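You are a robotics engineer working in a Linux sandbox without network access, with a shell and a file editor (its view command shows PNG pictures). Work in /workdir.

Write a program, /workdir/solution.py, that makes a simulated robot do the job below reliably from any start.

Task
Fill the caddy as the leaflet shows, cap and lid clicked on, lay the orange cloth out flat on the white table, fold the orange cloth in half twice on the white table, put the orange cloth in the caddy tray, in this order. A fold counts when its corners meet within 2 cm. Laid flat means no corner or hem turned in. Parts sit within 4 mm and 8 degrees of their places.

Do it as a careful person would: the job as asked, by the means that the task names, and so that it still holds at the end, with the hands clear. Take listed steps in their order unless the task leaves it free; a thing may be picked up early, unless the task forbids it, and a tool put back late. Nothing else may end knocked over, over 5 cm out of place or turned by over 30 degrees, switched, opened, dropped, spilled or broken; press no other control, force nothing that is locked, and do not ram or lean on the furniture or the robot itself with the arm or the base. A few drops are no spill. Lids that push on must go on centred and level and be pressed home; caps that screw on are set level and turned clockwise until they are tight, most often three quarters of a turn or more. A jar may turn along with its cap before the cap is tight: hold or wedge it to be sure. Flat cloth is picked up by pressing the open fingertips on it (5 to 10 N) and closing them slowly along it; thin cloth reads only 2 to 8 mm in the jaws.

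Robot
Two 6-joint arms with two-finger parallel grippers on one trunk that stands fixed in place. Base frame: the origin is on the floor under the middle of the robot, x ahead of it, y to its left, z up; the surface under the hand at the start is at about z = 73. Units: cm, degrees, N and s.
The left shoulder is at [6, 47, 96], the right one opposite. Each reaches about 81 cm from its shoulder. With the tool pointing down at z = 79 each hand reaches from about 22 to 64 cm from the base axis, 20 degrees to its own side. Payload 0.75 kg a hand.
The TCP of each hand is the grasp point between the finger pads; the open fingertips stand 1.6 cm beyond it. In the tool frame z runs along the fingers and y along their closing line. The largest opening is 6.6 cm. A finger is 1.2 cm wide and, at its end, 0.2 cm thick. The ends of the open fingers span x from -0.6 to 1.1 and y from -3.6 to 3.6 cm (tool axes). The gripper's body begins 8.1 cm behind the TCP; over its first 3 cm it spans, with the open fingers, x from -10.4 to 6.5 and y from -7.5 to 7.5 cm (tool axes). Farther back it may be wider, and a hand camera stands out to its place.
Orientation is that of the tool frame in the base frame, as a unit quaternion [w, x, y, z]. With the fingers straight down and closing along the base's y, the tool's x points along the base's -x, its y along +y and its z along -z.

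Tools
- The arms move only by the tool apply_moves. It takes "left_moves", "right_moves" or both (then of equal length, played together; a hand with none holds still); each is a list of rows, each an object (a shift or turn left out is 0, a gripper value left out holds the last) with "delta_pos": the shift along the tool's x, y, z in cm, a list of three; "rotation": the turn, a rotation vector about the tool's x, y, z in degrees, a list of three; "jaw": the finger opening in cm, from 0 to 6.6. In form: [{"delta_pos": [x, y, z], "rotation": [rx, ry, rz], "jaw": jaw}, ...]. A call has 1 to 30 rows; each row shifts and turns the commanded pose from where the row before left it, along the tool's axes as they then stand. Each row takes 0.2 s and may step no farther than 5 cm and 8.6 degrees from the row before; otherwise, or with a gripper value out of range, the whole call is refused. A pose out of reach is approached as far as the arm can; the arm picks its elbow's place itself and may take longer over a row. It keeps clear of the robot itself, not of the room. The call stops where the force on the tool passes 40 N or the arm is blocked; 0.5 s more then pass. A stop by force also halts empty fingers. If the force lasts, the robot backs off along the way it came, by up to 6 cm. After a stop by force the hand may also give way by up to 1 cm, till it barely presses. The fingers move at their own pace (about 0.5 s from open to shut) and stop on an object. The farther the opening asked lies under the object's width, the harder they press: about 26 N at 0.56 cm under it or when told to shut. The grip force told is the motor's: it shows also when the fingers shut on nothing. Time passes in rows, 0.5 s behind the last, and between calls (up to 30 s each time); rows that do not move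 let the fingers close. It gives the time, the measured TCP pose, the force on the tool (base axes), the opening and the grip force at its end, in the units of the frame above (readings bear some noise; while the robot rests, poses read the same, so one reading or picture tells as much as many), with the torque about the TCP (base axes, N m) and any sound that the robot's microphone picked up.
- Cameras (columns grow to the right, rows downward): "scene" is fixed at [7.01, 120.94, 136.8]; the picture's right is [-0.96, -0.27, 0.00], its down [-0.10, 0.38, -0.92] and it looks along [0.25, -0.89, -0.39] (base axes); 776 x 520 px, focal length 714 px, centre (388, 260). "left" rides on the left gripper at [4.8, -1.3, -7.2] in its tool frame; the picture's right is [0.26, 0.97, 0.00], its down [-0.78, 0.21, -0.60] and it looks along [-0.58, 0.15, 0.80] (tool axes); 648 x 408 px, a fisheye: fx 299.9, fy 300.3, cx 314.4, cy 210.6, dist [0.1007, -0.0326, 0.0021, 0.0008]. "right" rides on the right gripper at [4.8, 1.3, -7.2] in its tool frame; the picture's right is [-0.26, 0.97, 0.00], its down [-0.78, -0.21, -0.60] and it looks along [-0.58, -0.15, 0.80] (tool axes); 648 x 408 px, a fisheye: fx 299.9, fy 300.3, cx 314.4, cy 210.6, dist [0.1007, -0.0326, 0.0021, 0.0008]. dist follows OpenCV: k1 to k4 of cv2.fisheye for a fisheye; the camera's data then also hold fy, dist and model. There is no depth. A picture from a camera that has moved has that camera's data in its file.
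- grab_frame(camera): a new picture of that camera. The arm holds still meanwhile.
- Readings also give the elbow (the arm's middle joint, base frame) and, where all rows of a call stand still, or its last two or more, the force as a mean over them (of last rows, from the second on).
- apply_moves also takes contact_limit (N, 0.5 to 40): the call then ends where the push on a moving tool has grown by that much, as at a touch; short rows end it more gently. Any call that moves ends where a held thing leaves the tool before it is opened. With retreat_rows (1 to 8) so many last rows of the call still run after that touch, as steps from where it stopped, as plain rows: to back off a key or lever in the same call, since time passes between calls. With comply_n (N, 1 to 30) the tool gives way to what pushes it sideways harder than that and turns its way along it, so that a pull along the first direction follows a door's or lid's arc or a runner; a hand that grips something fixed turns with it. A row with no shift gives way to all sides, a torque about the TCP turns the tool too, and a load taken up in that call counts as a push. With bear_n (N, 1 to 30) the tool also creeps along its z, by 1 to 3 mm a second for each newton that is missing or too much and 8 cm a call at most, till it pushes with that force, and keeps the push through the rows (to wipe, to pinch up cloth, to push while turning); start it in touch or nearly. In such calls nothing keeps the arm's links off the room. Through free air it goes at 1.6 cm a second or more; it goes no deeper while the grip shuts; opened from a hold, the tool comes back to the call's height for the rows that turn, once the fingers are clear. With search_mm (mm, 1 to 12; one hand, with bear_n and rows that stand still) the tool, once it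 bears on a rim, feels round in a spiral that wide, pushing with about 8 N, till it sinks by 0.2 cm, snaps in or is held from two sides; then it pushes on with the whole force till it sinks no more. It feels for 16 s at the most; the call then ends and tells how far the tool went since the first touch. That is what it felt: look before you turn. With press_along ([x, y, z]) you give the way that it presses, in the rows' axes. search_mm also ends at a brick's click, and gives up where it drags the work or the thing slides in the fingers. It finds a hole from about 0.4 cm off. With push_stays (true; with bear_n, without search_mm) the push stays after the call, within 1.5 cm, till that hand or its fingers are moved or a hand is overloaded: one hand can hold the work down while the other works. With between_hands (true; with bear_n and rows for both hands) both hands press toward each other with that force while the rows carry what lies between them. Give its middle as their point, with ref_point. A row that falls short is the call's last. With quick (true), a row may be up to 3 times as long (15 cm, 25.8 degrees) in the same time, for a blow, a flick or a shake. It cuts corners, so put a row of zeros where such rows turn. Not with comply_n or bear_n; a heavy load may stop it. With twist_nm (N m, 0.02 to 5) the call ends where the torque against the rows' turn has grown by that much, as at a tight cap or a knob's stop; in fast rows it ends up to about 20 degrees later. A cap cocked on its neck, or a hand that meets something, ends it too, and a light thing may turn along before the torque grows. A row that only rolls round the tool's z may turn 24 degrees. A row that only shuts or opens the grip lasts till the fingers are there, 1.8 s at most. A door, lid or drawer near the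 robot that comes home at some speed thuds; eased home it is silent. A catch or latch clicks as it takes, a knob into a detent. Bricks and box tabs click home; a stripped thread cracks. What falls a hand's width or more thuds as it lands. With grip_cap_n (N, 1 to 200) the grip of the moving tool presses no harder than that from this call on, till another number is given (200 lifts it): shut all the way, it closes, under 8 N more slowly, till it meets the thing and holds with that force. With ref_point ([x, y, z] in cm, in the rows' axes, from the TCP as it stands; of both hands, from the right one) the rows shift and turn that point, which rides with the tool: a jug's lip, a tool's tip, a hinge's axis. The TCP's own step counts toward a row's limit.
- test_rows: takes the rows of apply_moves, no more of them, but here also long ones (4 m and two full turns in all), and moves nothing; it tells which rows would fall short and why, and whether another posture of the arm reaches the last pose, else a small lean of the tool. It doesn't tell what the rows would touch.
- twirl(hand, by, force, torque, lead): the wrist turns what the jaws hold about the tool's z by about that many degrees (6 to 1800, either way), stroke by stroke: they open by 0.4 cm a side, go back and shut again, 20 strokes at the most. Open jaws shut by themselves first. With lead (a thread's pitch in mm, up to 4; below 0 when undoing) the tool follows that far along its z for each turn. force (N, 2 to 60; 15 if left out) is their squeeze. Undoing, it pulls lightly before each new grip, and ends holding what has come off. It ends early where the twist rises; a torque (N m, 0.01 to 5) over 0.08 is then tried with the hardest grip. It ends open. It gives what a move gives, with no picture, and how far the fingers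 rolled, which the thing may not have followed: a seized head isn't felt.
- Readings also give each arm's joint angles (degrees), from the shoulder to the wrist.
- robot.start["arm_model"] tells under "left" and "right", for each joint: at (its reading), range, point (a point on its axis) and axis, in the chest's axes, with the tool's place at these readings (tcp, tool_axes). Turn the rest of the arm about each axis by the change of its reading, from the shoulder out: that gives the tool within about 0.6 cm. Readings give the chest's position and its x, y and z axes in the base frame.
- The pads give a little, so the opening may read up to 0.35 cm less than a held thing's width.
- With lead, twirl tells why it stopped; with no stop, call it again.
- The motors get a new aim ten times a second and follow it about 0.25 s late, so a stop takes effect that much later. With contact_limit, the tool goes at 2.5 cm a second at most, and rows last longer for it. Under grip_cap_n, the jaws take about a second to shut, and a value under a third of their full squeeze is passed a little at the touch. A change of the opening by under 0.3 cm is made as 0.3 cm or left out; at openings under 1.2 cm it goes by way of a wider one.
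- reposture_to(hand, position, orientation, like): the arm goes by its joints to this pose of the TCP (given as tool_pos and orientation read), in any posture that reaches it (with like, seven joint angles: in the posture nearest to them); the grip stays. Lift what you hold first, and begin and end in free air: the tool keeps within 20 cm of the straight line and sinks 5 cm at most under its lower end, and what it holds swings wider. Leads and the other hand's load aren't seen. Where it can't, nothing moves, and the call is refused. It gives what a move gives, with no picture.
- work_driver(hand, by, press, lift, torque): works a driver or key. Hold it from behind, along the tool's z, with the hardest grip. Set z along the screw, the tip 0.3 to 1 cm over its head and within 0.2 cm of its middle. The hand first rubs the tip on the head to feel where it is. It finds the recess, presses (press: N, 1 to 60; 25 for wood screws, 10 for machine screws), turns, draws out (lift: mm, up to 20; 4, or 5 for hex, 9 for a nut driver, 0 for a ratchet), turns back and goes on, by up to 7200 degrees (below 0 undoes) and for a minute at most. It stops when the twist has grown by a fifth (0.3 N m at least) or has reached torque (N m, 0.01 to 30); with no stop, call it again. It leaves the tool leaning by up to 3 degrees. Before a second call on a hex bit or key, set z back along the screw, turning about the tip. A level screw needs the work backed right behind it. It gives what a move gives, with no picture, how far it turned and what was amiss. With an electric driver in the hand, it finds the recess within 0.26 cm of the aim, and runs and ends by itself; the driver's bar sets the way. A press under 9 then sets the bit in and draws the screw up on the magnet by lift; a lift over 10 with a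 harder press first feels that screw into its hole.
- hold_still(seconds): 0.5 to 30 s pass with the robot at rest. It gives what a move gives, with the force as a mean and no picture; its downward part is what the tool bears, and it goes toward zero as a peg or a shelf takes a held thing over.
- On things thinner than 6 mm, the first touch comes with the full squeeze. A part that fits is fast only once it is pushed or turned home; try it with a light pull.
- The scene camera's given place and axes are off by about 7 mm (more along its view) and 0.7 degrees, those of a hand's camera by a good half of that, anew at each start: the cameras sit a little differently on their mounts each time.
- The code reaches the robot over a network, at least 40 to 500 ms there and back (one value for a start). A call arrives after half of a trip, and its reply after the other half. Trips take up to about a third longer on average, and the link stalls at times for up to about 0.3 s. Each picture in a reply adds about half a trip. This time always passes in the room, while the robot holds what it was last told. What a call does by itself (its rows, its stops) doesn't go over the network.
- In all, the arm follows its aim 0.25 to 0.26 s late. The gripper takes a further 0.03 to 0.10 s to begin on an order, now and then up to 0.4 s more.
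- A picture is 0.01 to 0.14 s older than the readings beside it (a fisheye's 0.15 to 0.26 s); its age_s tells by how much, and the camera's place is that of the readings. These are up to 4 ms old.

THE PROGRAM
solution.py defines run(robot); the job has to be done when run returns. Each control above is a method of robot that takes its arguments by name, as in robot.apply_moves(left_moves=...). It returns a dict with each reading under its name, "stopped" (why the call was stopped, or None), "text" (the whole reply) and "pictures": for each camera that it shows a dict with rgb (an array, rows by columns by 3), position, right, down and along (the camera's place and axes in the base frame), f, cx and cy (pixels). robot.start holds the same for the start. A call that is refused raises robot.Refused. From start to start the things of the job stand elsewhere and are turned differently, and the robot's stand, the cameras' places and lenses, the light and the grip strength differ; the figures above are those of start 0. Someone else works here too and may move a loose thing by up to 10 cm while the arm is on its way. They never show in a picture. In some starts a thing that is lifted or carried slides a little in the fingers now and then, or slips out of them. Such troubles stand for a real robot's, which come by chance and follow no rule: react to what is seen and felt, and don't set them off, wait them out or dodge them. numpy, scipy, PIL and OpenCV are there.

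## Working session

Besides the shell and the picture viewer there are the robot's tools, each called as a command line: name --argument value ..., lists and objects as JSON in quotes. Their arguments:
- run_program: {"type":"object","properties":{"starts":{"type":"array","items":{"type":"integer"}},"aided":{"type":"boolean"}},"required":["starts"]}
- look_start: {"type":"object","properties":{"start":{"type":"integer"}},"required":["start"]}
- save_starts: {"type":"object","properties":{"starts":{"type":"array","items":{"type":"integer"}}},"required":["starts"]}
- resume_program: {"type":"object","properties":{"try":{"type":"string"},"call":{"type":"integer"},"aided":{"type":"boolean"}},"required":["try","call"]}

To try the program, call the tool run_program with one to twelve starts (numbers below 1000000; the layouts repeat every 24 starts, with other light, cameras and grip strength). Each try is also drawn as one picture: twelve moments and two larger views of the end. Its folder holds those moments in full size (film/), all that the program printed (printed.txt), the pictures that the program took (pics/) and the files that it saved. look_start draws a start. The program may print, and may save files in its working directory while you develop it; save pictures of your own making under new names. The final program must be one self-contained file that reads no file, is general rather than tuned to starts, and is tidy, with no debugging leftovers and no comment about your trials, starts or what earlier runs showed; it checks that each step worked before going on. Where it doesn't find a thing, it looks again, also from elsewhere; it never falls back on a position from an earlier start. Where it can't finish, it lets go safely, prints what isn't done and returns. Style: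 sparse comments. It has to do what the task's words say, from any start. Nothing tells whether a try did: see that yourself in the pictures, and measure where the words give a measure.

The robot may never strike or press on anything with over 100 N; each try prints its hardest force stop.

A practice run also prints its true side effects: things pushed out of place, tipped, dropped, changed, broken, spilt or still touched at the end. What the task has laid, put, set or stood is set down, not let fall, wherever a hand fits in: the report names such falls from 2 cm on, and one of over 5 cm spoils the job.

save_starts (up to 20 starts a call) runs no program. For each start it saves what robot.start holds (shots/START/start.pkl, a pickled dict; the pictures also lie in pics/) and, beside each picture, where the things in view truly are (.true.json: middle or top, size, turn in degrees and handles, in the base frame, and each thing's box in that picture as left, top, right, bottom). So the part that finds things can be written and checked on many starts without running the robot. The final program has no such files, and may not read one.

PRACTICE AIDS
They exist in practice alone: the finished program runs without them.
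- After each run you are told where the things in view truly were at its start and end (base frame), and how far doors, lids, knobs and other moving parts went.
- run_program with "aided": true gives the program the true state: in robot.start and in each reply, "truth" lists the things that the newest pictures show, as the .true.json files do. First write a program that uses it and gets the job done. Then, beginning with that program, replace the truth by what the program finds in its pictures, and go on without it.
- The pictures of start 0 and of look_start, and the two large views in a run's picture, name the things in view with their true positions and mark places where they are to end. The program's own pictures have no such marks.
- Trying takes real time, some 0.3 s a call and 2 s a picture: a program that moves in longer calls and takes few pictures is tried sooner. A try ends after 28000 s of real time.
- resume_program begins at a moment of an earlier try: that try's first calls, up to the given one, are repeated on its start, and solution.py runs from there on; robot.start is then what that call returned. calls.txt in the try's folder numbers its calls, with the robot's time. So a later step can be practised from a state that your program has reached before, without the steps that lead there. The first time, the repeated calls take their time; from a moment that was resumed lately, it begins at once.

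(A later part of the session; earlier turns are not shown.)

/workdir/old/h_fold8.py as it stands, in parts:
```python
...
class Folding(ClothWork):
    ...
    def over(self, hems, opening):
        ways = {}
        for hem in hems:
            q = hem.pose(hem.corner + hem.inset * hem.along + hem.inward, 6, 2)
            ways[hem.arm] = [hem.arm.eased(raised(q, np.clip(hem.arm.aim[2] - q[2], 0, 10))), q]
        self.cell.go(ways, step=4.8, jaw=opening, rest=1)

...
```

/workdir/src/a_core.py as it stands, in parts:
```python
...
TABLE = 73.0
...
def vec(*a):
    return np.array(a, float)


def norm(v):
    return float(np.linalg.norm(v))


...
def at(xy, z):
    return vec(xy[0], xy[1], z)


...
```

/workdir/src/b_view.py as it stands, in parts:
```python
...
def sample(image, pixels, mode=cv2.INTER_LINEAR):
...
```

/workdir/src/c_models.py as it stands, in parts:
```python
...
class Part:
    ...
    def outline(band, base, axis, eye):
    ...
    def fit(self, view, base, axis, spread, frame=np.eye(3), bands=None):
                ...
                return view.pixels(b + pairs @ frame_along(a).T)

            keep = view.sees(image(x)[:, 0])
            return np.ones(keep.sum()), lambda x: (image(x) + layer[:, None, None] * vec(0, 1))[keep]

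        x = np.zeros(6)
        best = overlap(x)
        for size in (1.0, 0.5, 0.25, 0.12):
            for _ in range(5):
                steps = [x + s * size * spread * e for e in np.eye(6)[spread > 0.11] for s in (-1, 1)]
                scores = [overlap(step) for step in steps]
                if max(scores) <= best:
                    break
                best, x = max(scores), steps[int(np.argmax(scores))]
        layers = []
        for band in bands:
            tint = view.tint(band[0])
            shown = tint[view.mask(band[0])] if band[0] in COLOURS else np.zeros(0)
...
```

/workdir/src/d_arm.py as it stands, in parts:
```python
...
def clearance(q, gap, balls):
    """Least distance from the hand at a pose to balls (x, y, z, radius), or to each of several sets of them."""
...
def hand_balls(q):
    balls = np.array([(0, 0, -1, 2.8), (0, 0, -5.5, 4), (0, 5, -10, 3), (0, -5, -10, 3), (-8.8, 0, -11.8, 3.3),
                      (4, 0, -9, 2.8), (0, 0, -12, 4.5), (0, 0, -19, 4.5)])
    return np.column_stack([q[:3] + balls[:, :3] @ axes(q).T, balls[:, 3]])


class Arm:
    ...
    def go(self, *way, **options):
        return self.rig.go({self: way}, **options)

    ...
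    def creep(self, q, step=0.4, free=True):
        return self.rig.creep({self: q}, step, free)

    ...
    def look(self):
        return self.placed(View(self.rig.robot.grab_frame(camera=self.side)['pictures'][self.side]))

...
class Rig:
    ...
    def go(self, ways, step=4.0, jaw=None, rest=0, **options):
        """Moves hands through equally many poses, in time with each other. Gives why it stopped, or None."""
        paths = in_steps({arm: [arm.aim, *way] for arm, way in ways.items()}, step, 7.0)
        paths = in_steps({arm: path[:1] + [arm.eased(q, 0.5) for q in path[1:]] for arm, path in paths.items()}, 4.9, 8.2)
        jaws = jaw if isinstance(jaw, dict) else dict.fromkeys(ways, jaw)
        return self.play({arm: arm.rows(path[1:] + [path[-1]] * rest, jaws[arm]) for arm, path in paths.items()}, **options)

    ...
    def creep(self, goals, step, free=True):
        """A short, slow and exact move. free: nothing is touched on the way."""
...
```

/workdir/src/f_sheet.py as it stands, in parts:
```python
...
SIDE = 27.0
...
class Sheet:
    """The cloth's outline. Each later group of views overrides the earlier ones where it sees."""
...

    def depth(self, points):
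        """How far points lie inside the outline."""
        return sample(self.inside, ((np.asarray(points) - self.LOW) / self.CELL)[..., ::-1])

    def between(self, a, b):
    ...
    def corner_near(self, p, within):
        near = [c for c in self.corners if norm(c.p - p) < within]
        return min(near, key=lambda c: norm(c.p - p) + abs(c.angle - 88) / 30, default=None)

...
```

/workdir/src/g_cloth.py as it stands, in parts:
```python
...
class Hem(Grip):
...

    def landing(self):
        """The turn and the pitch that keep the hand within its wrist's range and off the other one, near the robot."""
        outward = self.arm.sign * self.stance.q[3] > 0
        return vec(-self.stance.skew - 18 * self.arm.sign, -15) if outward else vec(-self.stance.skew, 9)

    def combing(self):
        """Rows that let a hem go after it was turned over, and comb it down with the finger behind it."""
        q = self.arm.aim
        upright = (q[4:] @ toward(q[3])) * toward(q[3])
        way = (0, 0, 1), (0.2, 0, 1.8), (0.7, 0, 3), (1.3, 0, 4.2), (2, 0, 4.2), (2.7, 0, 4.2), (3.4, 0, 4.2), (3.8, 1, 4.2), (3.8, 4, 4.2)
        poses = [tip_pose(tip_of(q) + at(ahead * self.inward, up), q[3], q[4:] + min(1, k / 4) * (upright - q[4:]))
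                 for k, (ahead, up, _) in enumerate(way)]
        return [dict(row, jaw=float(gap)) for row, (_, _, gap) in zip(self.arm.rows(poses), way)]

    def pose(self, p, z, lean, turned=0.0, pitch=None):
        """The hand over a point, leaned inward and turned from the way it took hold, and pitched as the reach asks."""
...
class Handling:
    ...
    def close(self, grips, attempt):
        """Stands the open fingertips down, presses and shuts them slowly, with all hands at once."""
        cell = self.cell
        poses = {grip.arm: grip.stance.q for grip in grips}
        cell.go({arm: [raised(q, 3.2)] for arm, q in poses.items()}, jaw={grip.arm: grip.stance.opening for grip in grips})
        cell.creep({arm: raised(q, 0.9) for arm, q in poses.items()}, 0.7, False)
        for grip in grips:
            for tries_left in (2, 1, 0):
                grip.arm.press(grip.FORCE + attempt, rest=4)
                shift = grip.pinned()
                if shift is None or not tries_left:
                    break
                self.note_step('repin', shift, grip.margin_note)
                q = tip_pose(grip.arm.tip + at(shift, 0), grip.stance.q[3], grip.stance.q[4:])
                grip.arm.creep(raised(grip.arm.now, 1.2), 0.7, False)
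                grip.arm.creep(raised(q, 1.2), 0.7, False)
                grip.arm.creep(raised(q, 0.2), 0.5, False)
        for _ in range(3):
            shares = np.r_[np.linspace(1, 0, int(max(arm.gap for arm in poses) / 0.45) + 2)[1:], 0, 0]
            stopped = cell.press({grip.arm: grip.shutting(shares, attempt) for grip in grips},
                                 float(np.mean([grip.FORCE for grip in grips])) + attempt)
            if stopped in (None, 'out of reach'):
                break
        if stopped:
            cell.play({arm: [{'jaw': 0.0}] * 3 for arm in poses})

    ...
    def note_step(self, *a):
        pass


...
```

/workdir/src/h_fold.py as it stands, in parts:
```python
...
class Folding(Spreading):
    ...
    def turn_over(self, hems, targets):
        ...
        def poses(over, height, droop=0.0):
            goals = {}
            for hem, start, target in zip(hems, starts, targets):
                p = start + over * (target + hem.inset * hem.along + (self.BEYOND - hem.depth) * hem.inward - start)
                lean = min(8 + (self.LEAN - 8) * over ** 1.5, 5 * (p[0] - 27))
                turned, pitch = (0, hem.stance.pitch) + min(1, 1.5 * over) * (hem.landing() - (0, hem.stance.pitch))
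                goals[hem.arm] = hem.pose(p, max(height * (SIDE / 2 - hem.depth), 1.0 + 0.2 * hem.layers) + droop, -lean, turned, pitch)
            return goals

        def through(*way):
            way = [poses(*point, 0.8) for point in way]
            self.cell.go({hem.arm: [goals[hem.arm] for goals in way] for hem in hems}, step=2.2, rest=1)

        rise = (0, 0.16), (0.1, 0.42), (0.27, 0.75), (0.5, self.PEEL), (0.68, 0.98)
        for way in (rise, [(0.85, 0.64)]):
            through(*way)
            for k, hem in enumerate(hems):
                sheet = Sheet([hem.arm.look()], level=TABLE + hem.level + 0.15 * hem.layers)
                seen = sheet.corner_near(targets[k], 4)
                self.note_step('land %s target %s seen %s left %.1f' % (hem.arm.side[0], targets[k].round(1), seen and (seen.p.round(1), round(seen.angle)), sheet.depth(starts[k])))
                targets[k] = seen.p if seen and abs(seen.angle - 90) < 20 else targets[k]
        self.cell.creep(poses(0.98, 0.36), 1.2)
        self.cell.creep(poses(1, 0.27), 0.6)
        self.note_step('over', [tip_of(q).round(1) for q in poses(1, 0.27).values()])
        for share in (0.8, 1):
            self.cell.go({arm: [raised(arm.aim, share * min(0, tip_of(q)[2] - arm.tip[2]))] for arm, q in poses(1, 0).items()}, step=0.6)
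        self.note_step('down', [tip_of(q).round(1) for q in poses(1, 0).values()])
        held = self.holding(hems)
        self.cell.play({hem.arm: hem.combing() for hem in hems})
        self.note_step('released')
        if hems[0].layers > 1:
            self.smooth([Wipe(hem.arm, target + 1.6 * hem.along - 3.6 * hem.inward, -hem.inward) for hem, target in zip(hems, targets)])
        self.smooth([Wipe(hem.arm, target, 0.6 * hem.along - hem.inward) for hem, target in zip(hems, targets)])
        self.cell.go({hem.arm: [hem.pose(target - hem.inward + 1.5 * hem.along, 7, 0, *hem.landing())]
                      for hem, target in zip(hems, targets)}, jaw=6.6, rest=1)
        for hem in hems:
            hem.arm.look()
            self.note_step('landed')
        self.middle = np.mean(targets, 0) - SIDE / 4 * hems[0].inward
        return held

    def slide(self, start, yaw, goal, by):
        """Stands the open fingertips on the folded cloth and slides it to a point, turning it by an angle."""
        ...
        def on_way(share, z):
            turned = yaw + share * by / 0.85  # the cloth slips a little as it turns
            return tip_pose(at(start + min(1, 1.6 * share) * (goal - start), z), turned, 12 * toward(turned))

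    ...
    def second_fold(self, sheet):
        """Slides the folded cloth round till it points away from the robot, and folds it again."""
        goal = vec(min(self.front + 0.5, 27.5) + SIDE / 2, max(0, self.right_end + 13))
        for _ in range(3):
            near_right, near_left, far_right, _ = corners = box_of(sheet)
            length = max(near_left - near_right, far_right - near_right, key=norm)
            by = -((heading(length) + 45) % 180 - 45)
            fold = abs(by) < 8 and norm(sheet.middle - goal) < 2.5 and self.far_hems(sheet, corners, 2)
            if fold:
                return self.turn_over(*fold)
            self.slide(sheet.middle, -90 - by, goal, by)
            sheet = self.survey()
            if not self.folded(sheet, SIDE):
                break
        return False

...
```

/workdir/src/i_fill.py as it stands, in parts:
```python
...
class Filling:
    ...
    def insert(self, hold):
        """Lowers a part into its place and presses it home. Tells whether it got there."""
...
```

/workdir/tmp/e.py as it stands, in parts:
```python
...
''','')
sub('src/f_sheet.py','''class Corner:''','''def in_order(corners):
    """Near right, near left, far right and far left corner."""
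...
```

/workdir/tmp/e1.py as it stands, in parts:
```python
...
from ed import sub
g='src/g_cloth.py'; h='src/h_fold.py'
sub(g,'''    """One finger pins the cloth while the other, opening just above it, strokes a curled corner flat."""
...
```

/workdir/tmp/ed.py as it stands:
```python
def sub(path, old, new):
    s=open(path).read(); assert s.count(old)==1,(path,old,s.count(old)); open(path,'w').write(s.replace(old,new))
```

View /workdir/tmp/m.png

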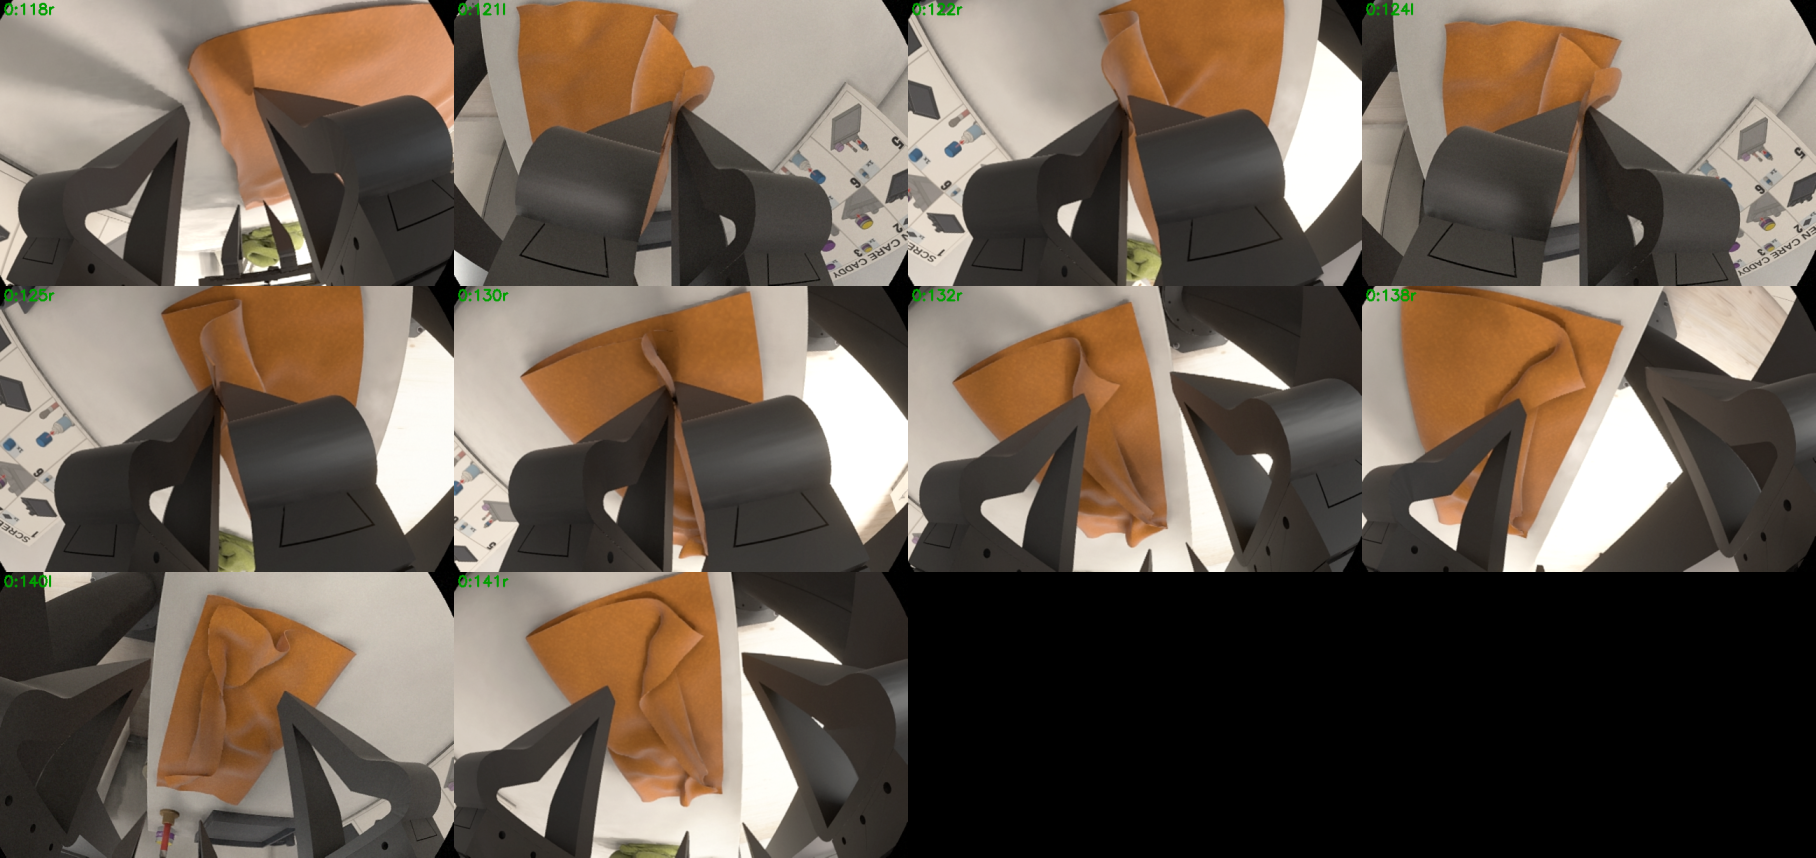

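```bash
cd /workdir && cat > tmp/e2.py <<'E'
import sys; sys.path.insert(0,'tmp')
from ed import sub
g='src/g_cloth.py'; h='src/h_fold.py'; f='src/f_sheet.py'
sub(f,'''        near = [c for c in self.corners if norm(c.p - p) < within]
''','''        edge = ndimage.binary_dilation(self.unseen, iterations=3).view(np.uint8)
        near = [c for c in self.corners if norm(c.p - p) < within and not self.value_at(edge, self.outline[c.index])]
''')
sub(f,'''    def depth(self, points):
        """How far points lie inside the outline."""
        return sample(self.inside, ((np.asarray(points) - self.LOW) / self.CELL)[..., ::-1])
''','''    def value_at(self, image, points):
        return sample(image, ((np.asarray(points) - self.LOW) / self.CELL)[..., ::-1])

    def depth(self, points):
        """How far points lie inside the outline."""
        return self.value_at(self.inside, points)
''')
sub(g,'''    def landing(self):
        """The turn and the pitch that keep the hand within its wrist's range and off the other one, near the robot."""
        outward = self.arm.sign * self.stance.q[3] > 0
        return vec(-self.stance.skew - 18 * self.arm.sign, -15) if outward else vec(-self.stance.skew, 9)
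''','''    def bearing(self, over, apart):
        """The turn and the pitch on the way over. They keep the wrist in range, the target in view and the hands apart."""
        outward, share = self.arm.sign * self.stance.q[3] > 0, min(1, 1.5 * over)
        turned = -18 if outward else np.interp(over, (0.85, 0.98), (-18, 0))
        pitch = self.stance.pitch + share * ((-15 if outward else 6) - self.stance.pitch)
        return share * (turned * self.arm.sign - self.stance.skew), pitch + (-apart if outward else apart)
''')
sub(g,"at(ahead * self.inward, up)","at(ahead * (self.inward - 0.2 * self.along), up)")
sub(h,'''            goals = {}
            for hem, start, target in zip(hems, starts, targets):
                p = start + over * (target + hem.inset * hem.along + (self.BEYOND - hem.depth) * hem.inward - start)
                lean = min(8 + (self.LEAN - 8) * over ** 1.5, 5 * (p[0] - 27))
                turned, pitch = (0, hem.stance.pitch) + min(1, 1.5 * over) * (hem.landing() - (0, hem.stance.pitch))
                goals[hem.arm] = hem.pose(p, max(height * (SIDE / 2 - hem.depth), 1.0 + 0.2 * hem.layers) + droop, -lean, turned, pitch)
            return goals
''','''            for apart in range(0, 24, 2):
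                goals = {}
                for hem, start, target in zip(hems, starts, targets):
                    p = start + over * (target + hem.inset * hem.along + (self.BEYOND - hem.depth) * hem.inward - start)
                    z = max(height * (SIDE / 2 - hem.depth), 1.0 + 0.2 * hem.layers) + droop
                    goals[hem.arm] = hem.pose(p, z, -min(8 + (self.LEAN - 8) * over ** 1.5, 5 * (p[0] - 27)), *hem.bearing(over, apart))
                if clearance(goals[self.left], 0.2, hand_balls(goals[self.right])) > 1.6:
                    break
            return goals

        def sight(within):
            for k, hem in enumerate(hems):
                sheet = Sheet([hem.arm.look()], level=TABLE + hem.level + 0.15 * hem.layers)
                seen = sheet.corner_near(targets[k], within)
                self.note_step('land %s target %s seen %s left %.1f' % (hem.arm.side[0], targets[k].round(1), seen and (seen.p.round(1), round(seen.angle)), sheet.depth(starts[k])))
                targets[k] = seen.p if seen and abs(seen.angle - 90) < 20 else targets[k]
''')
sub(h,'''            for k, hem in enumerate(hems):
                sheet = Sheet([hem.arm.look()], level=TABLE + hem.level + 0.15 * hem.layers)
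                seen = sheet.corner_near(targets[k], 4)
                self.note_step('land %s target %s seen %s left %.1f' % (hem.arm.side[0], targets[k].round(1), seen and (seen.p.round(1), round(seen.angle)), sheet.depth(starts[k])))
                targets[k] = seen.p if seen and abs(seen.angle - 90) < 20 else targets[k]
        self.cell.creep(poses(0.98''','''            sight(4)
        self.cell.creep(poses(0.98''')
sub(h,'''        self.note_step('released')
''','''        self.note_step('released')
        self.cell.go(poses(0.88, 0.7) and {arm: [q] for arm, q in poses(0.88, 0.7).items()}, jaw=6.6, rest=1)
        sight(2.5)
''')
sub(h,'''        self.cell.go({hem.arm: [hem.pose(target - hem.inward + 1.5 * hem.along, 7, 0, *hem.landing())]
                      for hem, target in zip(hems, targets)}, jaw=6.6, rest=1)
''','''        self.cell.go({arm: [q] for arm, q in poses(0.88, 0.7).items()}, jaw=6.6, rest=1)
''')
sub(h,"poses(0.88, 0.7) and ","")
sub(h,"            turned = yaw + share * by / 0.85  # the cloth slips a little as it turns\n","            turned = yaw + share * (by / 0.8 + np.clip(by, -7, 7))  # the cloth gives and slips a little as it turns\n")
sub(h,"        for _ in range(3):\n            near_right","        for _ in range(5):\n            near_right")
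sub(h,"abs(by) < 8 and","abs(by) < 10 and")
sub(h,"self.slide(sheet.middle, -90 - by, goal, by)","self.slide(sheet.middle, -80 - by, goal, by)")
E
python tmp/e2.py; grep -n "def sample" -A8 src/b_view.py; python tmp/mock.py 0 v 2>&1 | grep -v wipe0 | cut -c1-260
```

```text
68:def sample(image, pixels, mode=cv2.INTER_LINEAR):
69-    q = np.asarray(pixels, np.float32)
70-    flat = q.reshape(-1, 2)
71-    padded = np.zeros((max(1, -(-len(flat) // 256)) * 256, 2), np.float32)
72-    padded[:len(flat)] = flat
73-    out = cv2.remap(image, padded.reshape(-1, 256, 2), None, mode)
74-    return out.reshape(-1, *image.shape[2:])[:len(flat)].reshape(q.shape[:-1] + image.shape[2:])
75-
76-
tray 45.3 -20 y 9.5
   flat True True
    slide [38.8  2.5] 10 -90
      HIT fold2 63 [ 29.   7.  81.  64. -10. -10.] [ 29.  -3.  80. -64.  -7.   8.] -0.1
      HIT fold2 63 [ 29.   7.  81.  59. -12. -12.] [ 29.  -3.  80. -59.  -8.   5.] -0.3
      HIT fold2 63 [ 29.   7.  79.  59. -12. -12.] [ 29.  -3.  79. -59.  -8.   5.] -0.2
      HIT fold2 64 [ 29.   7.  78.  59. -12. -12.] [ 29.  -2.  79. -59.  -8.   5.] -0.3
      HIT fold2 64 [ 29.   7.  78.  59. -12. -12.] [ 29.  -2.  78. -59.  -8.   5.] -0.3
      HIT fold2 64 [ 29.   7.  77.  59. -12. -12.] [ 29.  -2.  77. -59.  -8.   5.] -0.3
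      HIT fold2 64 [ 29.   7.  77.  59. -12. -12.] [ 29.  -2.  77. -59.  -8.   5.] -0.3
      HIT fold2 64 [ 29.   7.  76.  59. -12. -12.] [ 29.  -2.  76. -59.  -8.   5.] -0.3
      HIT fold2 64 [ 29.   7.  75.  59. -12. -12.] [ 29.  -2.  75. -59.  -8.   5.] -0.3
      HIT fold2 65 [ 29.   7.  75.  59. -12. -12.] [ 29.  -2.  75. -59.  -8.   5.] -0.3
      HIT fold2 65 [ 29.   7.  75.  59. -12. -12.] [ 29.  -2.  75. -59.  -8.   5.] -0.3
      HIT fold2 65 [ 29.   7.  75.  59. -12. -12.] [ 29.  -2.  75. -59.  -8.   5.] -0.3
      HIT fold2 65 [ 29.   7.  75.  59. -12. -12.] [ 29.  -2.  75. -59.  -8.   5.] -0.3
      HIT fold2 65 [ 29.   7.  75.  59. -12. -12.] [ 29.  -2.  75. -59.  -8.   5.] -0.3
      HIT fold2 66 [ 29.   7.  74.  59. -12. -12.] [ 29.  -2.  75. -59.  -8.   5.] -0.3
      HIT fold2 66 [ 29.   8.  74.  59. -12. -12.] [ 28.  -2.  75. -59.  -8.   5.] -0.0
    True True
    True True ['Hl y-89 s0 p0', 'Hr y80 s-10 p28', 'Hl y89 s0 p-16', 'Hr y-100 s-10 p-24', 'Hr y90 s0 p8']
    {'': [6.1, 9.0, 1.2, 9.0], 'tidy': [1.1, 2.0, 16.5, 0.0], 'survey': [1.1, 4.7, 23.0, 1.8], 'fold1': [0.4, -0.9, 29.1, 0.2], 'slide': [3.9, 5.5, 12.0, 9.0], 'fold2': [1.1, -0.6, 26.1, -0.3], 'stow': [1.0, 3.7, 28.7, 9.0]} 625 3
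tray 45.3 -25 y 4.5
      HIT tidy 7 [ 42.  16.  81. -87.  -1.   1.] [42. -7. 81. 87.  2.  3.] -0.1
      HIT tidy 7 [ 40.  16.  81. -93.  -2.   1.] [40. -7. 81. 93.  1.  2.] -0.3
      HIT tidy 7 [  38.   16.   81. -100.   -2.    0.] [ 38.  -7.  81. 100.  -1.   2.] -0.4
      HIT tidy 7 [  36.   16.   81. -106.   -3.   -0.] [ 36.  -7.  81. 106.  -2.   2.] -0.4
      HIT tidy 7 [  34.   16.   81. -112.   -4.   -0.] [ 34.  -7.  81. 112.  -3.   2.] -0.3
      HIT tidy 7 [  32.   16.   81. -119.   -5.   -1.] [ 31.  -7.  81. 119.  -4.   1.] -0.2
   flat True True
    slide [38.8  0. ] 10 -90
      HIT fold2 62 [ 29.   5.  81.  59. -12. -12.] [ 29.  -5.  80. -59.  -8.   5.] -0.1
      HIT fold2 62 [ 29.   5.  79.  59. -12. -12.] [ 29.  -5.  79. -59.  -8.   5.] -0.0
      HIT fold2 63 [ 29.   5.  79.  59. -12. -12.] [ 29.  -5.  78. -59.  -8.   5.] -0.2
      HIT fold2 63 [ 29.   5.  78.  59. -12. -12.] [ 29.  -5.  78. -59.  -8.   5.] -0.2
      HIT fold2 63 [ 29.   5.  77.  59. -12. -12.] [ 29.  -5.  77. -59.  -8.   5.] -0.2
      HIT fold2 63 [ 29.   5.  77.  59. -12. -12.] [ 29.  -5.  77. -59.  -8.   5.] -0.2
      HIT fold2 63 [ 29.   5.  76.  59. -12. -12.] [ 29.  -5.  76. -59.  -8.   5.] -0.2
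      HIT fold2 63 [ 29.   5.  75.  59. -12. -12.] [ 29.  -5.  75. -59.  -8.   5.] -0.2
      HIT fold2 64 [ 29.   5.  75.  59. -12. -12.] [ 29.  -5.  75. -59.  -8.   5.] -0.2
      HIT fold2 64 [ 29.   5.  75.  59. -12. -12.] [ 29.  -5.  75. -59.  -8.   5.] -0.2
      HIT fold2 64 [ 29.   5.  75.  59. -12. -12.] [ 29.  -5.  75. -59.  -8.   5.] -0.2
      HIT fold2 64 [ 29.   5.  75.  59. -12. -12.] [ 29.  -5.  75. -59.  -8.   5.] -0.2
      HIT fold2 64 [ 29.   5.  75.  59. -12. -12.] [ 29.  -5.  75. -59.  -8.   5.] -0.2
      HIT fold2 65 [ 29.   5.  74.  59. -12. -12.] [ 29.  -5.  75. -59.  -8.   5.] -0.1
    True True
    True True ['Hl y-89 s0 p4', 'Hr y90 s0 p20', 'Hl y90 s0 p-24', 'Hr y-100 s-10 p-16', 'Hr y90 s0 p0']
    {'': [6.1, 9.0, 1.2, 9.0], 'tidy': [1.8, 2.2, 8.9, -0.4], 'survey': [2.0, 4.7, 23.2, 2.0], 'fold1': [0.8, -0.9, 22.7, 0.3], 'slide': [4.7, 5.4, 12.0, 9.0], 'fold2': [0.8, -0.6, 28.2, -0.2], 'stow': [1.0, 3.6, 28.7, 9.0]} 614 3
tray 45.3 -40 y 1.0
      HIT tidy 2 [ 50.  12.  91. -55.   3.   2.] [ 50. -10.  91.  55.   6.   1.] -0.6
      HIT tidy 2 [ 50.  12.  86. -55.   3.   2.] [ 50. -10.  87.  55.   6.   1.] -0.6
      HIT tidy 2 [ 50.  12.  82. -55.   3.   2.] [ 50. -10.  82.  55.   6.   1.] -0.6
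      HIT tidy 2 [ 50.  12.  78. -55.   3.   2.] [ 50. -10.  78.  55.   6.   1.] -0.6
      HIT tidy 3 [ 50.  12.  78. -55.   3.   2.] [ 50. -10.  78.  55.   6.   1.] -0.6
      HIT tidy 3 [ 50.  12.  78. -55.   3.   2.] [ 50. -10.  78.  55.   6.   1.] -0.6
      HIT tidy 3 [ 50.  12.  77. -55.   3.   2.] [ 50. -10.  77.  55.   6.   1.] -0.6
      HIT tidy 3 [ 50.  12.  76. -55.   3.   2.] [ 50. -10.  76.  55.   6.   1.] -0.6
      HIT tidy 3 [ 50.  12.  76. -55.   3.   2.] [ 50. -10.  76.  55.   6.   1.] -0.6
      HIT tidy 4 [ 50.  12.  76. -55.   3.   2.] [ 50. -10.  76.  55.   6.   1.] -0.6
      HIT tidy 4 [ 50.  12.  76. -55.   3.   2.] [ 50. -10.  76.  55.   6.   1.] -0.6
      HIT tidy 4 [ 50.  12.  76. -55.   3.   2.] [ 50. -10.  76.  55.   6.   1.] -0.6
      HIT tidy 4 [ 50.  12.  76. -55.   3.   2.] [ 50. -10.  76.  55.   6.   1.] -0.6
      HIT tidy 4 [ 50.  12.  76. -55.   3.   2.] [ 50. -10.  76.  55.   6.   1.] -0.6
      HIT tidy 5 [ 50.  12.  75. -55.   3.   2.] [ 50. -10.  75.  55.   6.   1.] -0.6
      HIT tidy 5 [ 51.  12.  75. -55.   3.   2.] [ 51. -10.  75.  55.   6.   1.] -0.2
      HIT tidy 7 [ 44.  13.  81. -80.   0.   1.] [ 44. -11.  81.  80.   2.   1.] -0.1
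      HIT tidy 7 [ 42.  13.  81. -87.  -1.   1.] [ 42. -11.  81.  87.   1.   1.] -0.5
      HIT tidy 7 [ 40.  13.  81. -93.  -2.   1.] [ 40. -11.  81.  93.  -1.   1.] -0.7
      HIT tidy 7 [  38.   13.   81. -100.   -2.    0.] [ 38. -10.  81. 100.  -2.   1.] -0.7
      HIT tidy 7 [  36.   12.   81. -106.   -3.   -0.] [ 36. -10.  81. 106.  -3.   1.] -0.7
      HIT tidy 7 [  34.   12.   81. -112.   -4.   -0.] [ 34. -10.  81. 112.  -4.   1.] -0.5
      HIT tidy 7 [  32.   12.   81. -119.   -5.   -1.] [ 32. -10.  81. 119.  -5.   1.] -0.3
   flat True True
    slide [38.8  0. ] 10 -90
      HIT fold2 62 [ 29.   5.  81.  59. -12. -12.] [ 29.  -5.  80. -59.  -8.   5.] -0.1
      HIT fold2 62 [ 29.   5.  79.  59. -12. -12.] [ 29.  -5.  79. -59.  -8.   5.] -0.0
      HIT fold2 63 [ 29.   5.  79.  59. -12. -12.] [ 29.  -5.  78. -59.  -8.   5.] -0.2
      HIT fold2 63 [ 29.   5.  78.  59. -12. -12.] [ 29.  -5.  78. -59.  -8.   5.] -0.2
      HIT fold2 63 [ 29.   5.  77.  59. -12. -12.] [ 29.  -5.  77. -59.  -8.   5.] -0.2
      HIT fold2 63 [ 29.   5.  77.  59. -12. -12.] [ 29.  -5.  77. -59.  -8.   5.] -0.2
      HIT fold2 63 [ 29.   5.  76.  59. -12. -12.] [ 29.  -5.  76. -59.  -8.   5.] -0.2
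      HIT fold2 63 [ 29.   5.  75.  59. -12. -12.] [ 29.  -5.  75. -59.  -8.   5.] -0.2
      HIT fold2 64 [ 29.   5.  75.  59. -12. -12.] [ 29.  -5.  75. -59.  -8.   5.] -0.2
      HIT fold2 64 [ 29.   5.  75.  59. -12. -12.] [ 29.  -5.  75. -59.  -8.   5.] -0.2
      HIT fold2 64 [ 29.   5.  75.  59. -12. -12.] [ 29.  -5.  75. -59.  -8.   5.] -0.2
      HIT fold2 64 [ 29.   5.  75.  59. -12. -12.] [ 29.  -5.  75. -59.  -8.   5.] -0.2
      HIT fold2 64 [ 29.   5.  75.  59. -12. -12.] [ 29.  -5.  75. -59.  -8.   5.] -0.2
      HIT fold2 65 [ 29.   5.  74.  59. -12. -12.] [ 29.  -5.  75. -59.  -8.   5.] -0.1
    True True
    True True ['Hl y-89 s0 p12', 'Hr y90 s0 p12', 'Hl y90 s0 p-24', 'Hr y-100 s-10 p-16', 'Hr y90 s0 p0']
    {'': [6.1, 9.0, 1.2, 9.0], 'tidy': [0.8, 2.2, 17.9, -0.7], 'survey': [2.2, 4.7, 23.4, 2.0], 'fold1': [1.2, -0.9, 22.7, 0.3], 'slide': [4.7, 5.5, 12.0, 9.0], 'fold2': [0.8, -0.5, 28.2, -0.2], 'stow': [1.0, 3.7, 28.7, 9.0]} 622 3
tray 50.3 -25 y 4.5
      HIT tidy 7 [  41.   16.   81. -106.   -1.    1.] [ 41.  -7.  81. 106.  -0.   5.] -0.1
      HIT tidy 7 [  39.   16.   81. -112.   -2.    2.] [ 39.  -7.  81. 112.  -2.   3.] -0.5
      HIT tidy 7 [  37.   15.   81. -119.   -2.    2.] [ 36.  -7.  81. 119.  -4.   2.] -0.7
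      HIT tidy 7 [  34.   15.   81. -125.   -3.    2.] [ 34.  -7.  81. 125.  -6.   1.] -0.7
      HIT tidy 7 [  34.   15.   79. -125.   -3.    2.] [ 34.  -7.  79. 125.  -6.   1.] -0.7
      HIT tidy 8 [  34.   15.   79. -125.   -3.    2.] [ 34.  -7.  79. 125.  -6.   1.] -0.7
      HIT tidy 8 [  34.   15.   80. -125.   -3.    2.] [ 34.  -7.  80. 125.  -6.   1.] -0.7
      HIT tidy 8 [  34.   15.   79. -125.   -3.    2.] [ 34.  -7.  79. 125.  -6.   1.] -0.7
      HIT tidy 8 [  34.   15.   78. -125.   -3.    2.] [ 34.  -7.  78. 125.  -6.   1.] -0.7
      HIT tidy 8 [  34.   15.   78. -125.   -3.    2.] [ 34.  -7.  78. 125.  -6.   1.] -0.7
      HIT tidy 8 [  34.   15.   77. -125.   -3.    2.] [ 34.  -7.  77. 125.  -6.   1.] -0.7
      HIT tidy 8 [  34.   15.   76. -125.   -3.    2.] [ 34.  -7.  76. 125.  -6.   1.] -0.7
      HIT tidy 9 [  34.   15.   76. -125.   -3.    2.] [ 34.  -7.  76. 125.  -6.   1.] -0.7
      HIT tidy 9 [  34.   15.   76. -125.   -3.    2.] [ 34.  -7.  76. 125.  -6.   1.] -0.7
      HIT tidy 9 [  34.   15.   76. -125.   -3.    2.] [ 34.  -7.  76. 125.  -6.   1.] -0.7
      HIT tidy 9 [  34.   15.   76. -125.   -3.    2.] [ 34.  -7.  76. 125.  -6.   1.] -0.7
      HIT tidy 9 [  34.   15.   76. -125.   -3.    2.] [ 34.  -7.  76. 125.  -6.   1.] -0.7
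      HIT tidy 10 [  34.   15.   75. -125.   -3.    2.] [ 34.  -7.  75. 125.  -6.   1.] -0.7
      HIT tidy 10 [  34.   15.   75. -125.   -3.    2.] [ 34.  -7.  75. 125.  -6.   1.] -0.3
   flat True True
      HIT fold1 28 [  35.   15.   83. -118.    1.   -1.] [ 35.  -7.  84. 118.  -0.   3.] -0.1
      HIT fold1 28 [  35.   16.   83. -121.   -3.    2.] [ 35.  -7.  84. 121.  -5.   1.] -0.5
      HIT fold1 28 [  35.   16.   79. -121.   -3.    2.] [ 35.  -7.  79. 121.  -5.   1.] -0.5
      HIT fold1 29 [  35.   16.   79. -121.   -3.    3.] [ 35.  -7.  80. 120.  -5.   1.] -0.6
      HIT fold1 29 [  35.   16.   79. -121.   -3.    3.] [ 35.  -7.  79. 120.  -5.   1.] -0.6
      HIT fold1 29 [  35.   16.   78. -121.   -3.    3.] [ 35.  -7.  78. 120.  -5.   1.] -0.6
      HIT fold1 29 [  35.   16.   78. -121.   -3.    3.] [ 35.  -7.  78. 120.  -5.   1.] -0.6
      HIT fold1 29 [  35.   16.   77. -121.   -3.    3.] [ 35.  -7.  77. 120.  -5.   1.] -0.6
      HIT fold1 29 [  35.   16.   76. -121.   -3.    3.] [ 35.  -7.  77. 120.  -5.   1.] -0.6
      HIT fold1 29 [  35.   16.   76. -121.   -3.    3.] [ 35.  -7.  76. 120.  -5.   1.] -0.6
      HIT fold1 30 [  35.   16.   76. -121.   -3.    3.] [ 35.  -7.  76. 120.  -5.   1.] -0.6
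      HIT fold1 30 [  35.   16.   76. -121.   -3.    3.] [ 35.  -7.  76. 120.  -5.   1.] -0.6
      HIT fold1 30 [  35.   16.   76. -121.   -3.    3.] [ 35.  -7.  76. 120.  -5.   1.] -0.6
      HIT fold1 30 [  35.   16.   76. -121.   -3.    3.] [ 35.  -7.  76. 120.  -5.   1.] -0.6
      HIT fold1 30 [  35.   16.   76. -121.   -3.    3.] [ 35.  -7.  76. 120.  -5.   1.] -0.6
      HIT fold1 31 [  35.   16.   75. -121.   -3.    3.] [ 35.  -7.  75. 120.  -5.   1.] -0.7
      HIT fold1 31 [  35.   16.   75. -121.   -3.    3.] [ 35.  -7.  75. 120.  -5.   1.] -0.3
    slide [41.  0.] 10 -90
      HIT fold2 62 [32.  5. 81. 67. -5.  0.] [ 32.  -5.  80. -67. -13.  20.] -0.6
      HIT fold2 62 [31.  4. 81. 61. -5.  0.] [ 32.  -5.  80. -61. -16.  19.] -0.8
      HIT fold2 62 [31.  4. 81. 55. -5.  0.] [ 32.  -5.  80. -56. -18.  18.] -0.7
      HIT fold2 62 [31.  4. 81. 50. -5.  0.] [ 31.  -5.  80. -50. -21.  17.] -0.2
      HIT fold2 62 [31.  4. 81. 44. -6.  0.] [ 31.  -5.  80. -44. -23.  17.] -0.8
      HIT fold2 62 [31.  4. 79. 44. -6.  0.] [ 31.  -5.  79. -44. -23.  17.] -0.8
      HIT fold2 63 [31.  4. 79. 44. -6.  0.] [ 31.  -5.  78. -44. -23.  17.] -1.1
      HIT fold2 63 [31.  4. 78. 44. -6.  0.] [ 31.  -5.  78. -44. -23.  17.] -1.1
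      HIT fold2 63 [31.  4. 77. 44. -6.  0.] [ 31.  -5.  77. -44. -23.  17.] -1.1
      HIT fold2 63 [31.  4. 77. 44. -6.  0.] [ 31.  -5.  76. -44. -23.  17.] -1.1
      HIT fold2 63 [31.  4. 76. 44. -6.  0.] [ 31.  -4.  76. -44. -23.  17.] -1.1
      HIT fold2 63 [31.  4. 75. 44. -6.  0.] [ 31.  -4.  75. -44. -23.  17.] -1.1
      HIT fold2 64 [31.  4. 75. 44. -6.  0.] [ 31.  -4.  75. -44. -23.  17.] -1.1
      HIT fold2 64 [31.  4. 75. 44. -6.  0.] [ 31.  -4.  75. -44. -23.  17.] -1.1
      HIT fold2 64 [31.  4. 75. 44. -6.  0.] [ 31.  -4.  75. -44. -23.  17.] -1.1
      HIT fold2 64 [31.  4. 75. 44. -6.  0.] [ 31.  -4.  75. -44. -23.  17.] -1.1
      HIT fold2 64 [31.  4. 75. 44. -6.  0.] [ 31.  -4.  75. -44. -23.  17.] -1.1
      HIT fold2 65 [31.  4. 75. 44. -6. -0.] [ 31.  -4.  74. -44. -23.  17.] -1.1
      HIT fold2 65 [30.  4. 75. 44. -6. -0.] [ 31.  -5.  74. -44. -23.  17.] -0.7
      HIT fold2 65 [30.  4. 75. 44. -6. -0.] [ 31.  -5.  74. -44. -23.  17.] -0.4
      HIT fold2 65 [30.  4. 75. 44. -6. -0.] [ 30.  -5.  74. -44. -23.  17.] -0.0
    True True
    True True ['Hl y-89 s0 p16', 'Hr y60 s-30 p24', 'Hl y109 s20 p-20', 'Hr y-110 s-20 p-20', 'Hr y90 s0 p4']
    {'': [6.1, 9.0, 1.2, 9.0], 'tidy': [2.0, 1.9, 20.4, -0.7], 'survey': [1.3, 6.1, 27.2, 2.0], 'fold1': [0.8, 0.7, 28.8, -0.7], 'slide': [3.3, 9.0, 12.7, 9.0], 'fold2': [1.0, 1.0, 28.3, -1.1], 'stow': [0.7, 3.4, 28.7, 9.0]} 628 3
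tray 50.3 -30 y 1.0
      HIT tidy 7 [  43.   13.   81. -100.    1.   -0.] [ 43. -11.  81. 100.   0.   3.] -0.1
      HIT tidy 7 [  41.   12.   81. -106.   -0.    1.] [ 41. -10.  81. 106.  -1.   3.] -0.5
      HIT tidy 7 [  39.   12.   81. -112.   -1.    1.] [ 39. -10.  81. 112.  -3.   2.] -0.7
      HIT tidy 7 [  36.   12.   81. -119.   -2.    2.] [ 36. -10.  81. 119.  -4.   2.] -0.9
      HIT tidy 7 [  34.   12.   81. -125.   -3.    2.] [ 34. -10.  81. 125.  -6.   1.] -0.7
      HIT tidy 7 [  34.   12.   79. -125.   -3.    2.] [ 34. -10.  79. 125.  -6.   1.] -0.7
      HIT tidy 8 [  34.   12.   79. -125.   -3.    2.] [ 34. -10.  79. 125.  -6.   1.] -0.7
      HIT tidy 8 [  34.   12.   80. -125.   -3.    2.] [ 34. -10.  80. 125.  -6.   1.] -0.7
      HIT tidy 8 [  34.   12.   79. -125.   -3.    2.] [ 34. -10.  79. 125.  -6.   1.] -0.7
      HIT tidy 8 [  34.   12.   78. -125.   -3.    2.] [ 34. -10.  78. 125.  -6.   1.] -0.7
      HIT tidy 8 [  34.   12.   78. -125.   -3.    2.] [ 34. -10.  78. 125.  -6.   1.] -0.7
      HIT tidy 8 [  34.   12.   77. -125.   -3.    2.] [ 34. -10.  77. 125.  -6.   1.] -0.7
      HIT tidy 8 [  34.   12.   76. -125.   -3.    2.] [ 34. -10.  76. 125.  -6.   1.] -0.7
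      HIT tidy 9 [  34.   12.   76. -125.   -3.    2.] [ 34. -10.  76. 125.  -6.   1.] -0.7
      HIT tidy 9 [  34.   12.   76. -125.   -3.    2.] [ 34. -10.  76. 125.  -6.   1.] -0.7
      HIT tidy 9 [  34.   12.   76. -125.   -3.    2.] [ 34. -10.  76. 125.  -6.   1.] -0.7
      HIT tidy 9 [  34.   12.   76. -125.   -3.    2.] [ 34. -10.  76. 125.  -6.   1.] -0.7
      HIT tidy 9 [  34.   12.   76. -125.   -3.    2.] [ 34. -10.  76. 125.  -6.   1.] -0.7
      HIT tidy 10 [  34.   12.   75. -125.   -3.    2.] [ 34. -10.  75. 125.  -6.   1.] -0.7
      HIT tidy 10 [  34.   12.   75. -125.   -3.    2.] [ 34. -10.  75. 125.  -6.   1.] -0.3
   flat True True
      HIT fold1 28 [  35.   12.   83. -118.    1.   -1.] [ 35. -10.  84. 118.  -0.   3.] -0.1
      HIT fold1 28 [  35.   12.   83. -121.   -3.    2.] [ 35. -10.  84. 121.  -5.   1.] -0.6
      HIT fold1 28 [  35.   12.   79. -121.   -3.    2.] [ 35. -10.  79. 121.  -5.   1.] -0.6
      HIT fold1 29 [  35.   12.   80. -121.   -3.    3.] [ 35. -10.  79. 121.  -5.   1.] -0.6
      HIT fold1 29 [  35.   12.   79. -121.   -3.    3.] [ 35. -10.  79. 121.  -5.   1.] -0.6
      HIT fold1 29 [  35.   12.   78. -121.   -3.    3.] [ 35. -10.  78. 121.  -5.   1.] -0.6
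      HIT fold1 29 [  35.   12.   78. -121.   -3.    3.] [ 35. -10.  78. 121.  -5.   1.] -0.6
      HIT fold1 29 [  35.   12.   77. -121.   -3.    3.] [ 35. -10.  77. 121.  -5.   1.] -0.6
      HIT fold1 29 [  35.   12.   76. -121.   -3.    3.] [ 35. -10.  76. 121.  -5.   1.] -0.6
      HIT fold1 29 [  35.   12.   76. -121.   -3.    3.] [ 35. -10.  76. 121.  -5.   1.] -0.6
      HIT fold1 30 [  35.   12.   76. -121.   -3.    3.] [ 35. -10.  76. 121.  -5.   1.] -0.6
      HIT fold1 30 [  35.   12.   76. -121.   -3.    3.] [ 35. -10.  76. 121.  -5.   1.] -0.6
      HIT fold1 30 [  35.   12.   76. -121.   -3.    3.] [ 35. -10.  76. 121.  -5.   1.] -0.6
      HIT fold1 30 [  35.   12.   76. -121.   -3.    3.] [ 35. -10.  76. 121.  -5.   1.] -0.6
      HIT fold1 30 [  35.   12.   76. -121.   -3.    3.] [ 35. -10.  76. 121.  -5.   1.] -0.6
      HIT fold1 31 [  35.   12.   75. -121.   -3.    3.] [ 35. -10.  75. 121.  -5.   1.] -0.7
      HIT fold1 31 [  35.   13.   75. -121.   -3.    3.] [ 35. -10.  75. 121.  -5.   1.] -0.3
    slide [41.  0.] 10 -90
      HIT fold2 62 [32.  5. 81. 67. -5.  0.] [ 32.  -5.  80. -67. -13.  20.] -0.6
      HIT fold2 62 [31.  4. 81. 61. -5.  0.] [ 32.  -5.  80. -61. -16.  19.] -0.8
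      HIT fold2 62 [31.  4. 81. 55. -5.  0.] [ 32.  -5.  80. -56. -18.  18.] -0.7
      HIT fold2 62 [31.  4. 81. 50. -5.  0.] [ 31.  -5.  80. -50. -21.  17.] -0.2
      HIT fold2 62 [31.  4. 81. 44. -6.  0.] [ 31.  -5.  80. -44. -23.  17.] -0.8
      HIT fold2 62 [31.  4. 79. 44. -6.  0.] [ 31.  -5.  79. -44. -23.  17.] -0.8
      HIT fold2 63 [31.  4. 79. 44. -6.  0.] [ 31.  -5.  78. -44. -23.  17.] -1.1
      HIT fold2 63 [31.  4. 78. 44. -6.  0.] [ 31.  -5.  78. -44. -23.  17.] -1.1
      HIT fold2 63 [31.  4. 77. 44. -6.  0.] [ 31.  -5.  77. -44. -23.  17.] -1.1
      HIT fold2 63 [31.  4. 77. 44. -6.  0.] [ 31.  -5.  76. -44. -23.  17.] -1.1
      HIT fold2 63 [31.  4. 76. 44. -6.  0.] [ 31.  -4.  76. -44. -23.  17.] -1.1
      HIT fold2 63 [31.  4. 75. 44. -6.  0.] [ 31.  -4.  75. -44. -23.  17.] -1.1
      HIT fold2 64 [31.  4. 75. 44. -6.  0.] [ 31.  -4.  75. -44. -23.  17.] -1.1
      HIT fold2 64 [31.  4. 75. 44. -6.  0.] [ 31.  -4.  75. -44. -23.  17.] -1.1
      HIT fold2 64 [31.  4. 75. 44. -6.  0.] [ 31.  -4.  75. -44. -23.  17.] -1.1
      HIT fold2 64 [31.  4. 75. 44. -6.  0.] [ 31.  -4.  75. -44. -23.  17.] -1.1
      HIT fold2 64 [31.  4. 75. 44. -6.  0.] [ 31.  -4.  75. -44. -23.  17.] -1.1
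      HIT fold2 65 [31.  4. 75. 44. -6. -0.] [ 31.  -4.  74. -44. -23.  17.] -1.1
      HIT fold2 65 [30.  4. 75. 44. -6. -0.] [ 31.  -5.  74. -44. -23.  17.] -0.7
      HIT fold2 65 [30.  4. 75. 44. -6. -0.] [ 31.  -5.  74. -44. -23.  17.] -0.4
      HIT fold2 65 [30.  4. 75. 44. -6. -0.] [ 30.  -5.  74. -44. -23.  17.] -0.0
    True True
    True True ['Hl y-89 s0 p28', 'Hr y80 s-10 p24', 'Hl y109 s20 p-20', 'Hr y-110 s-20 p-20', 'Hr y90 s0 p4']
    {'': [6.1, 9.0, 1.2, 9.0], 'tidy': [1.5, 3.5, 12.6, -0.9], 'survey': [1.3, 6.1, 27.2, 2.0], 'fold1': [-1.9, -0.0, 37.1, -0.7], 'slide': [3.3, 9.0, 12.8, 9.0], 'fold2': [1.0, 1.1, 28.3, -1.1], 'stow': [0.7, 3.4, 28.7, 9.0]} 629 3
```

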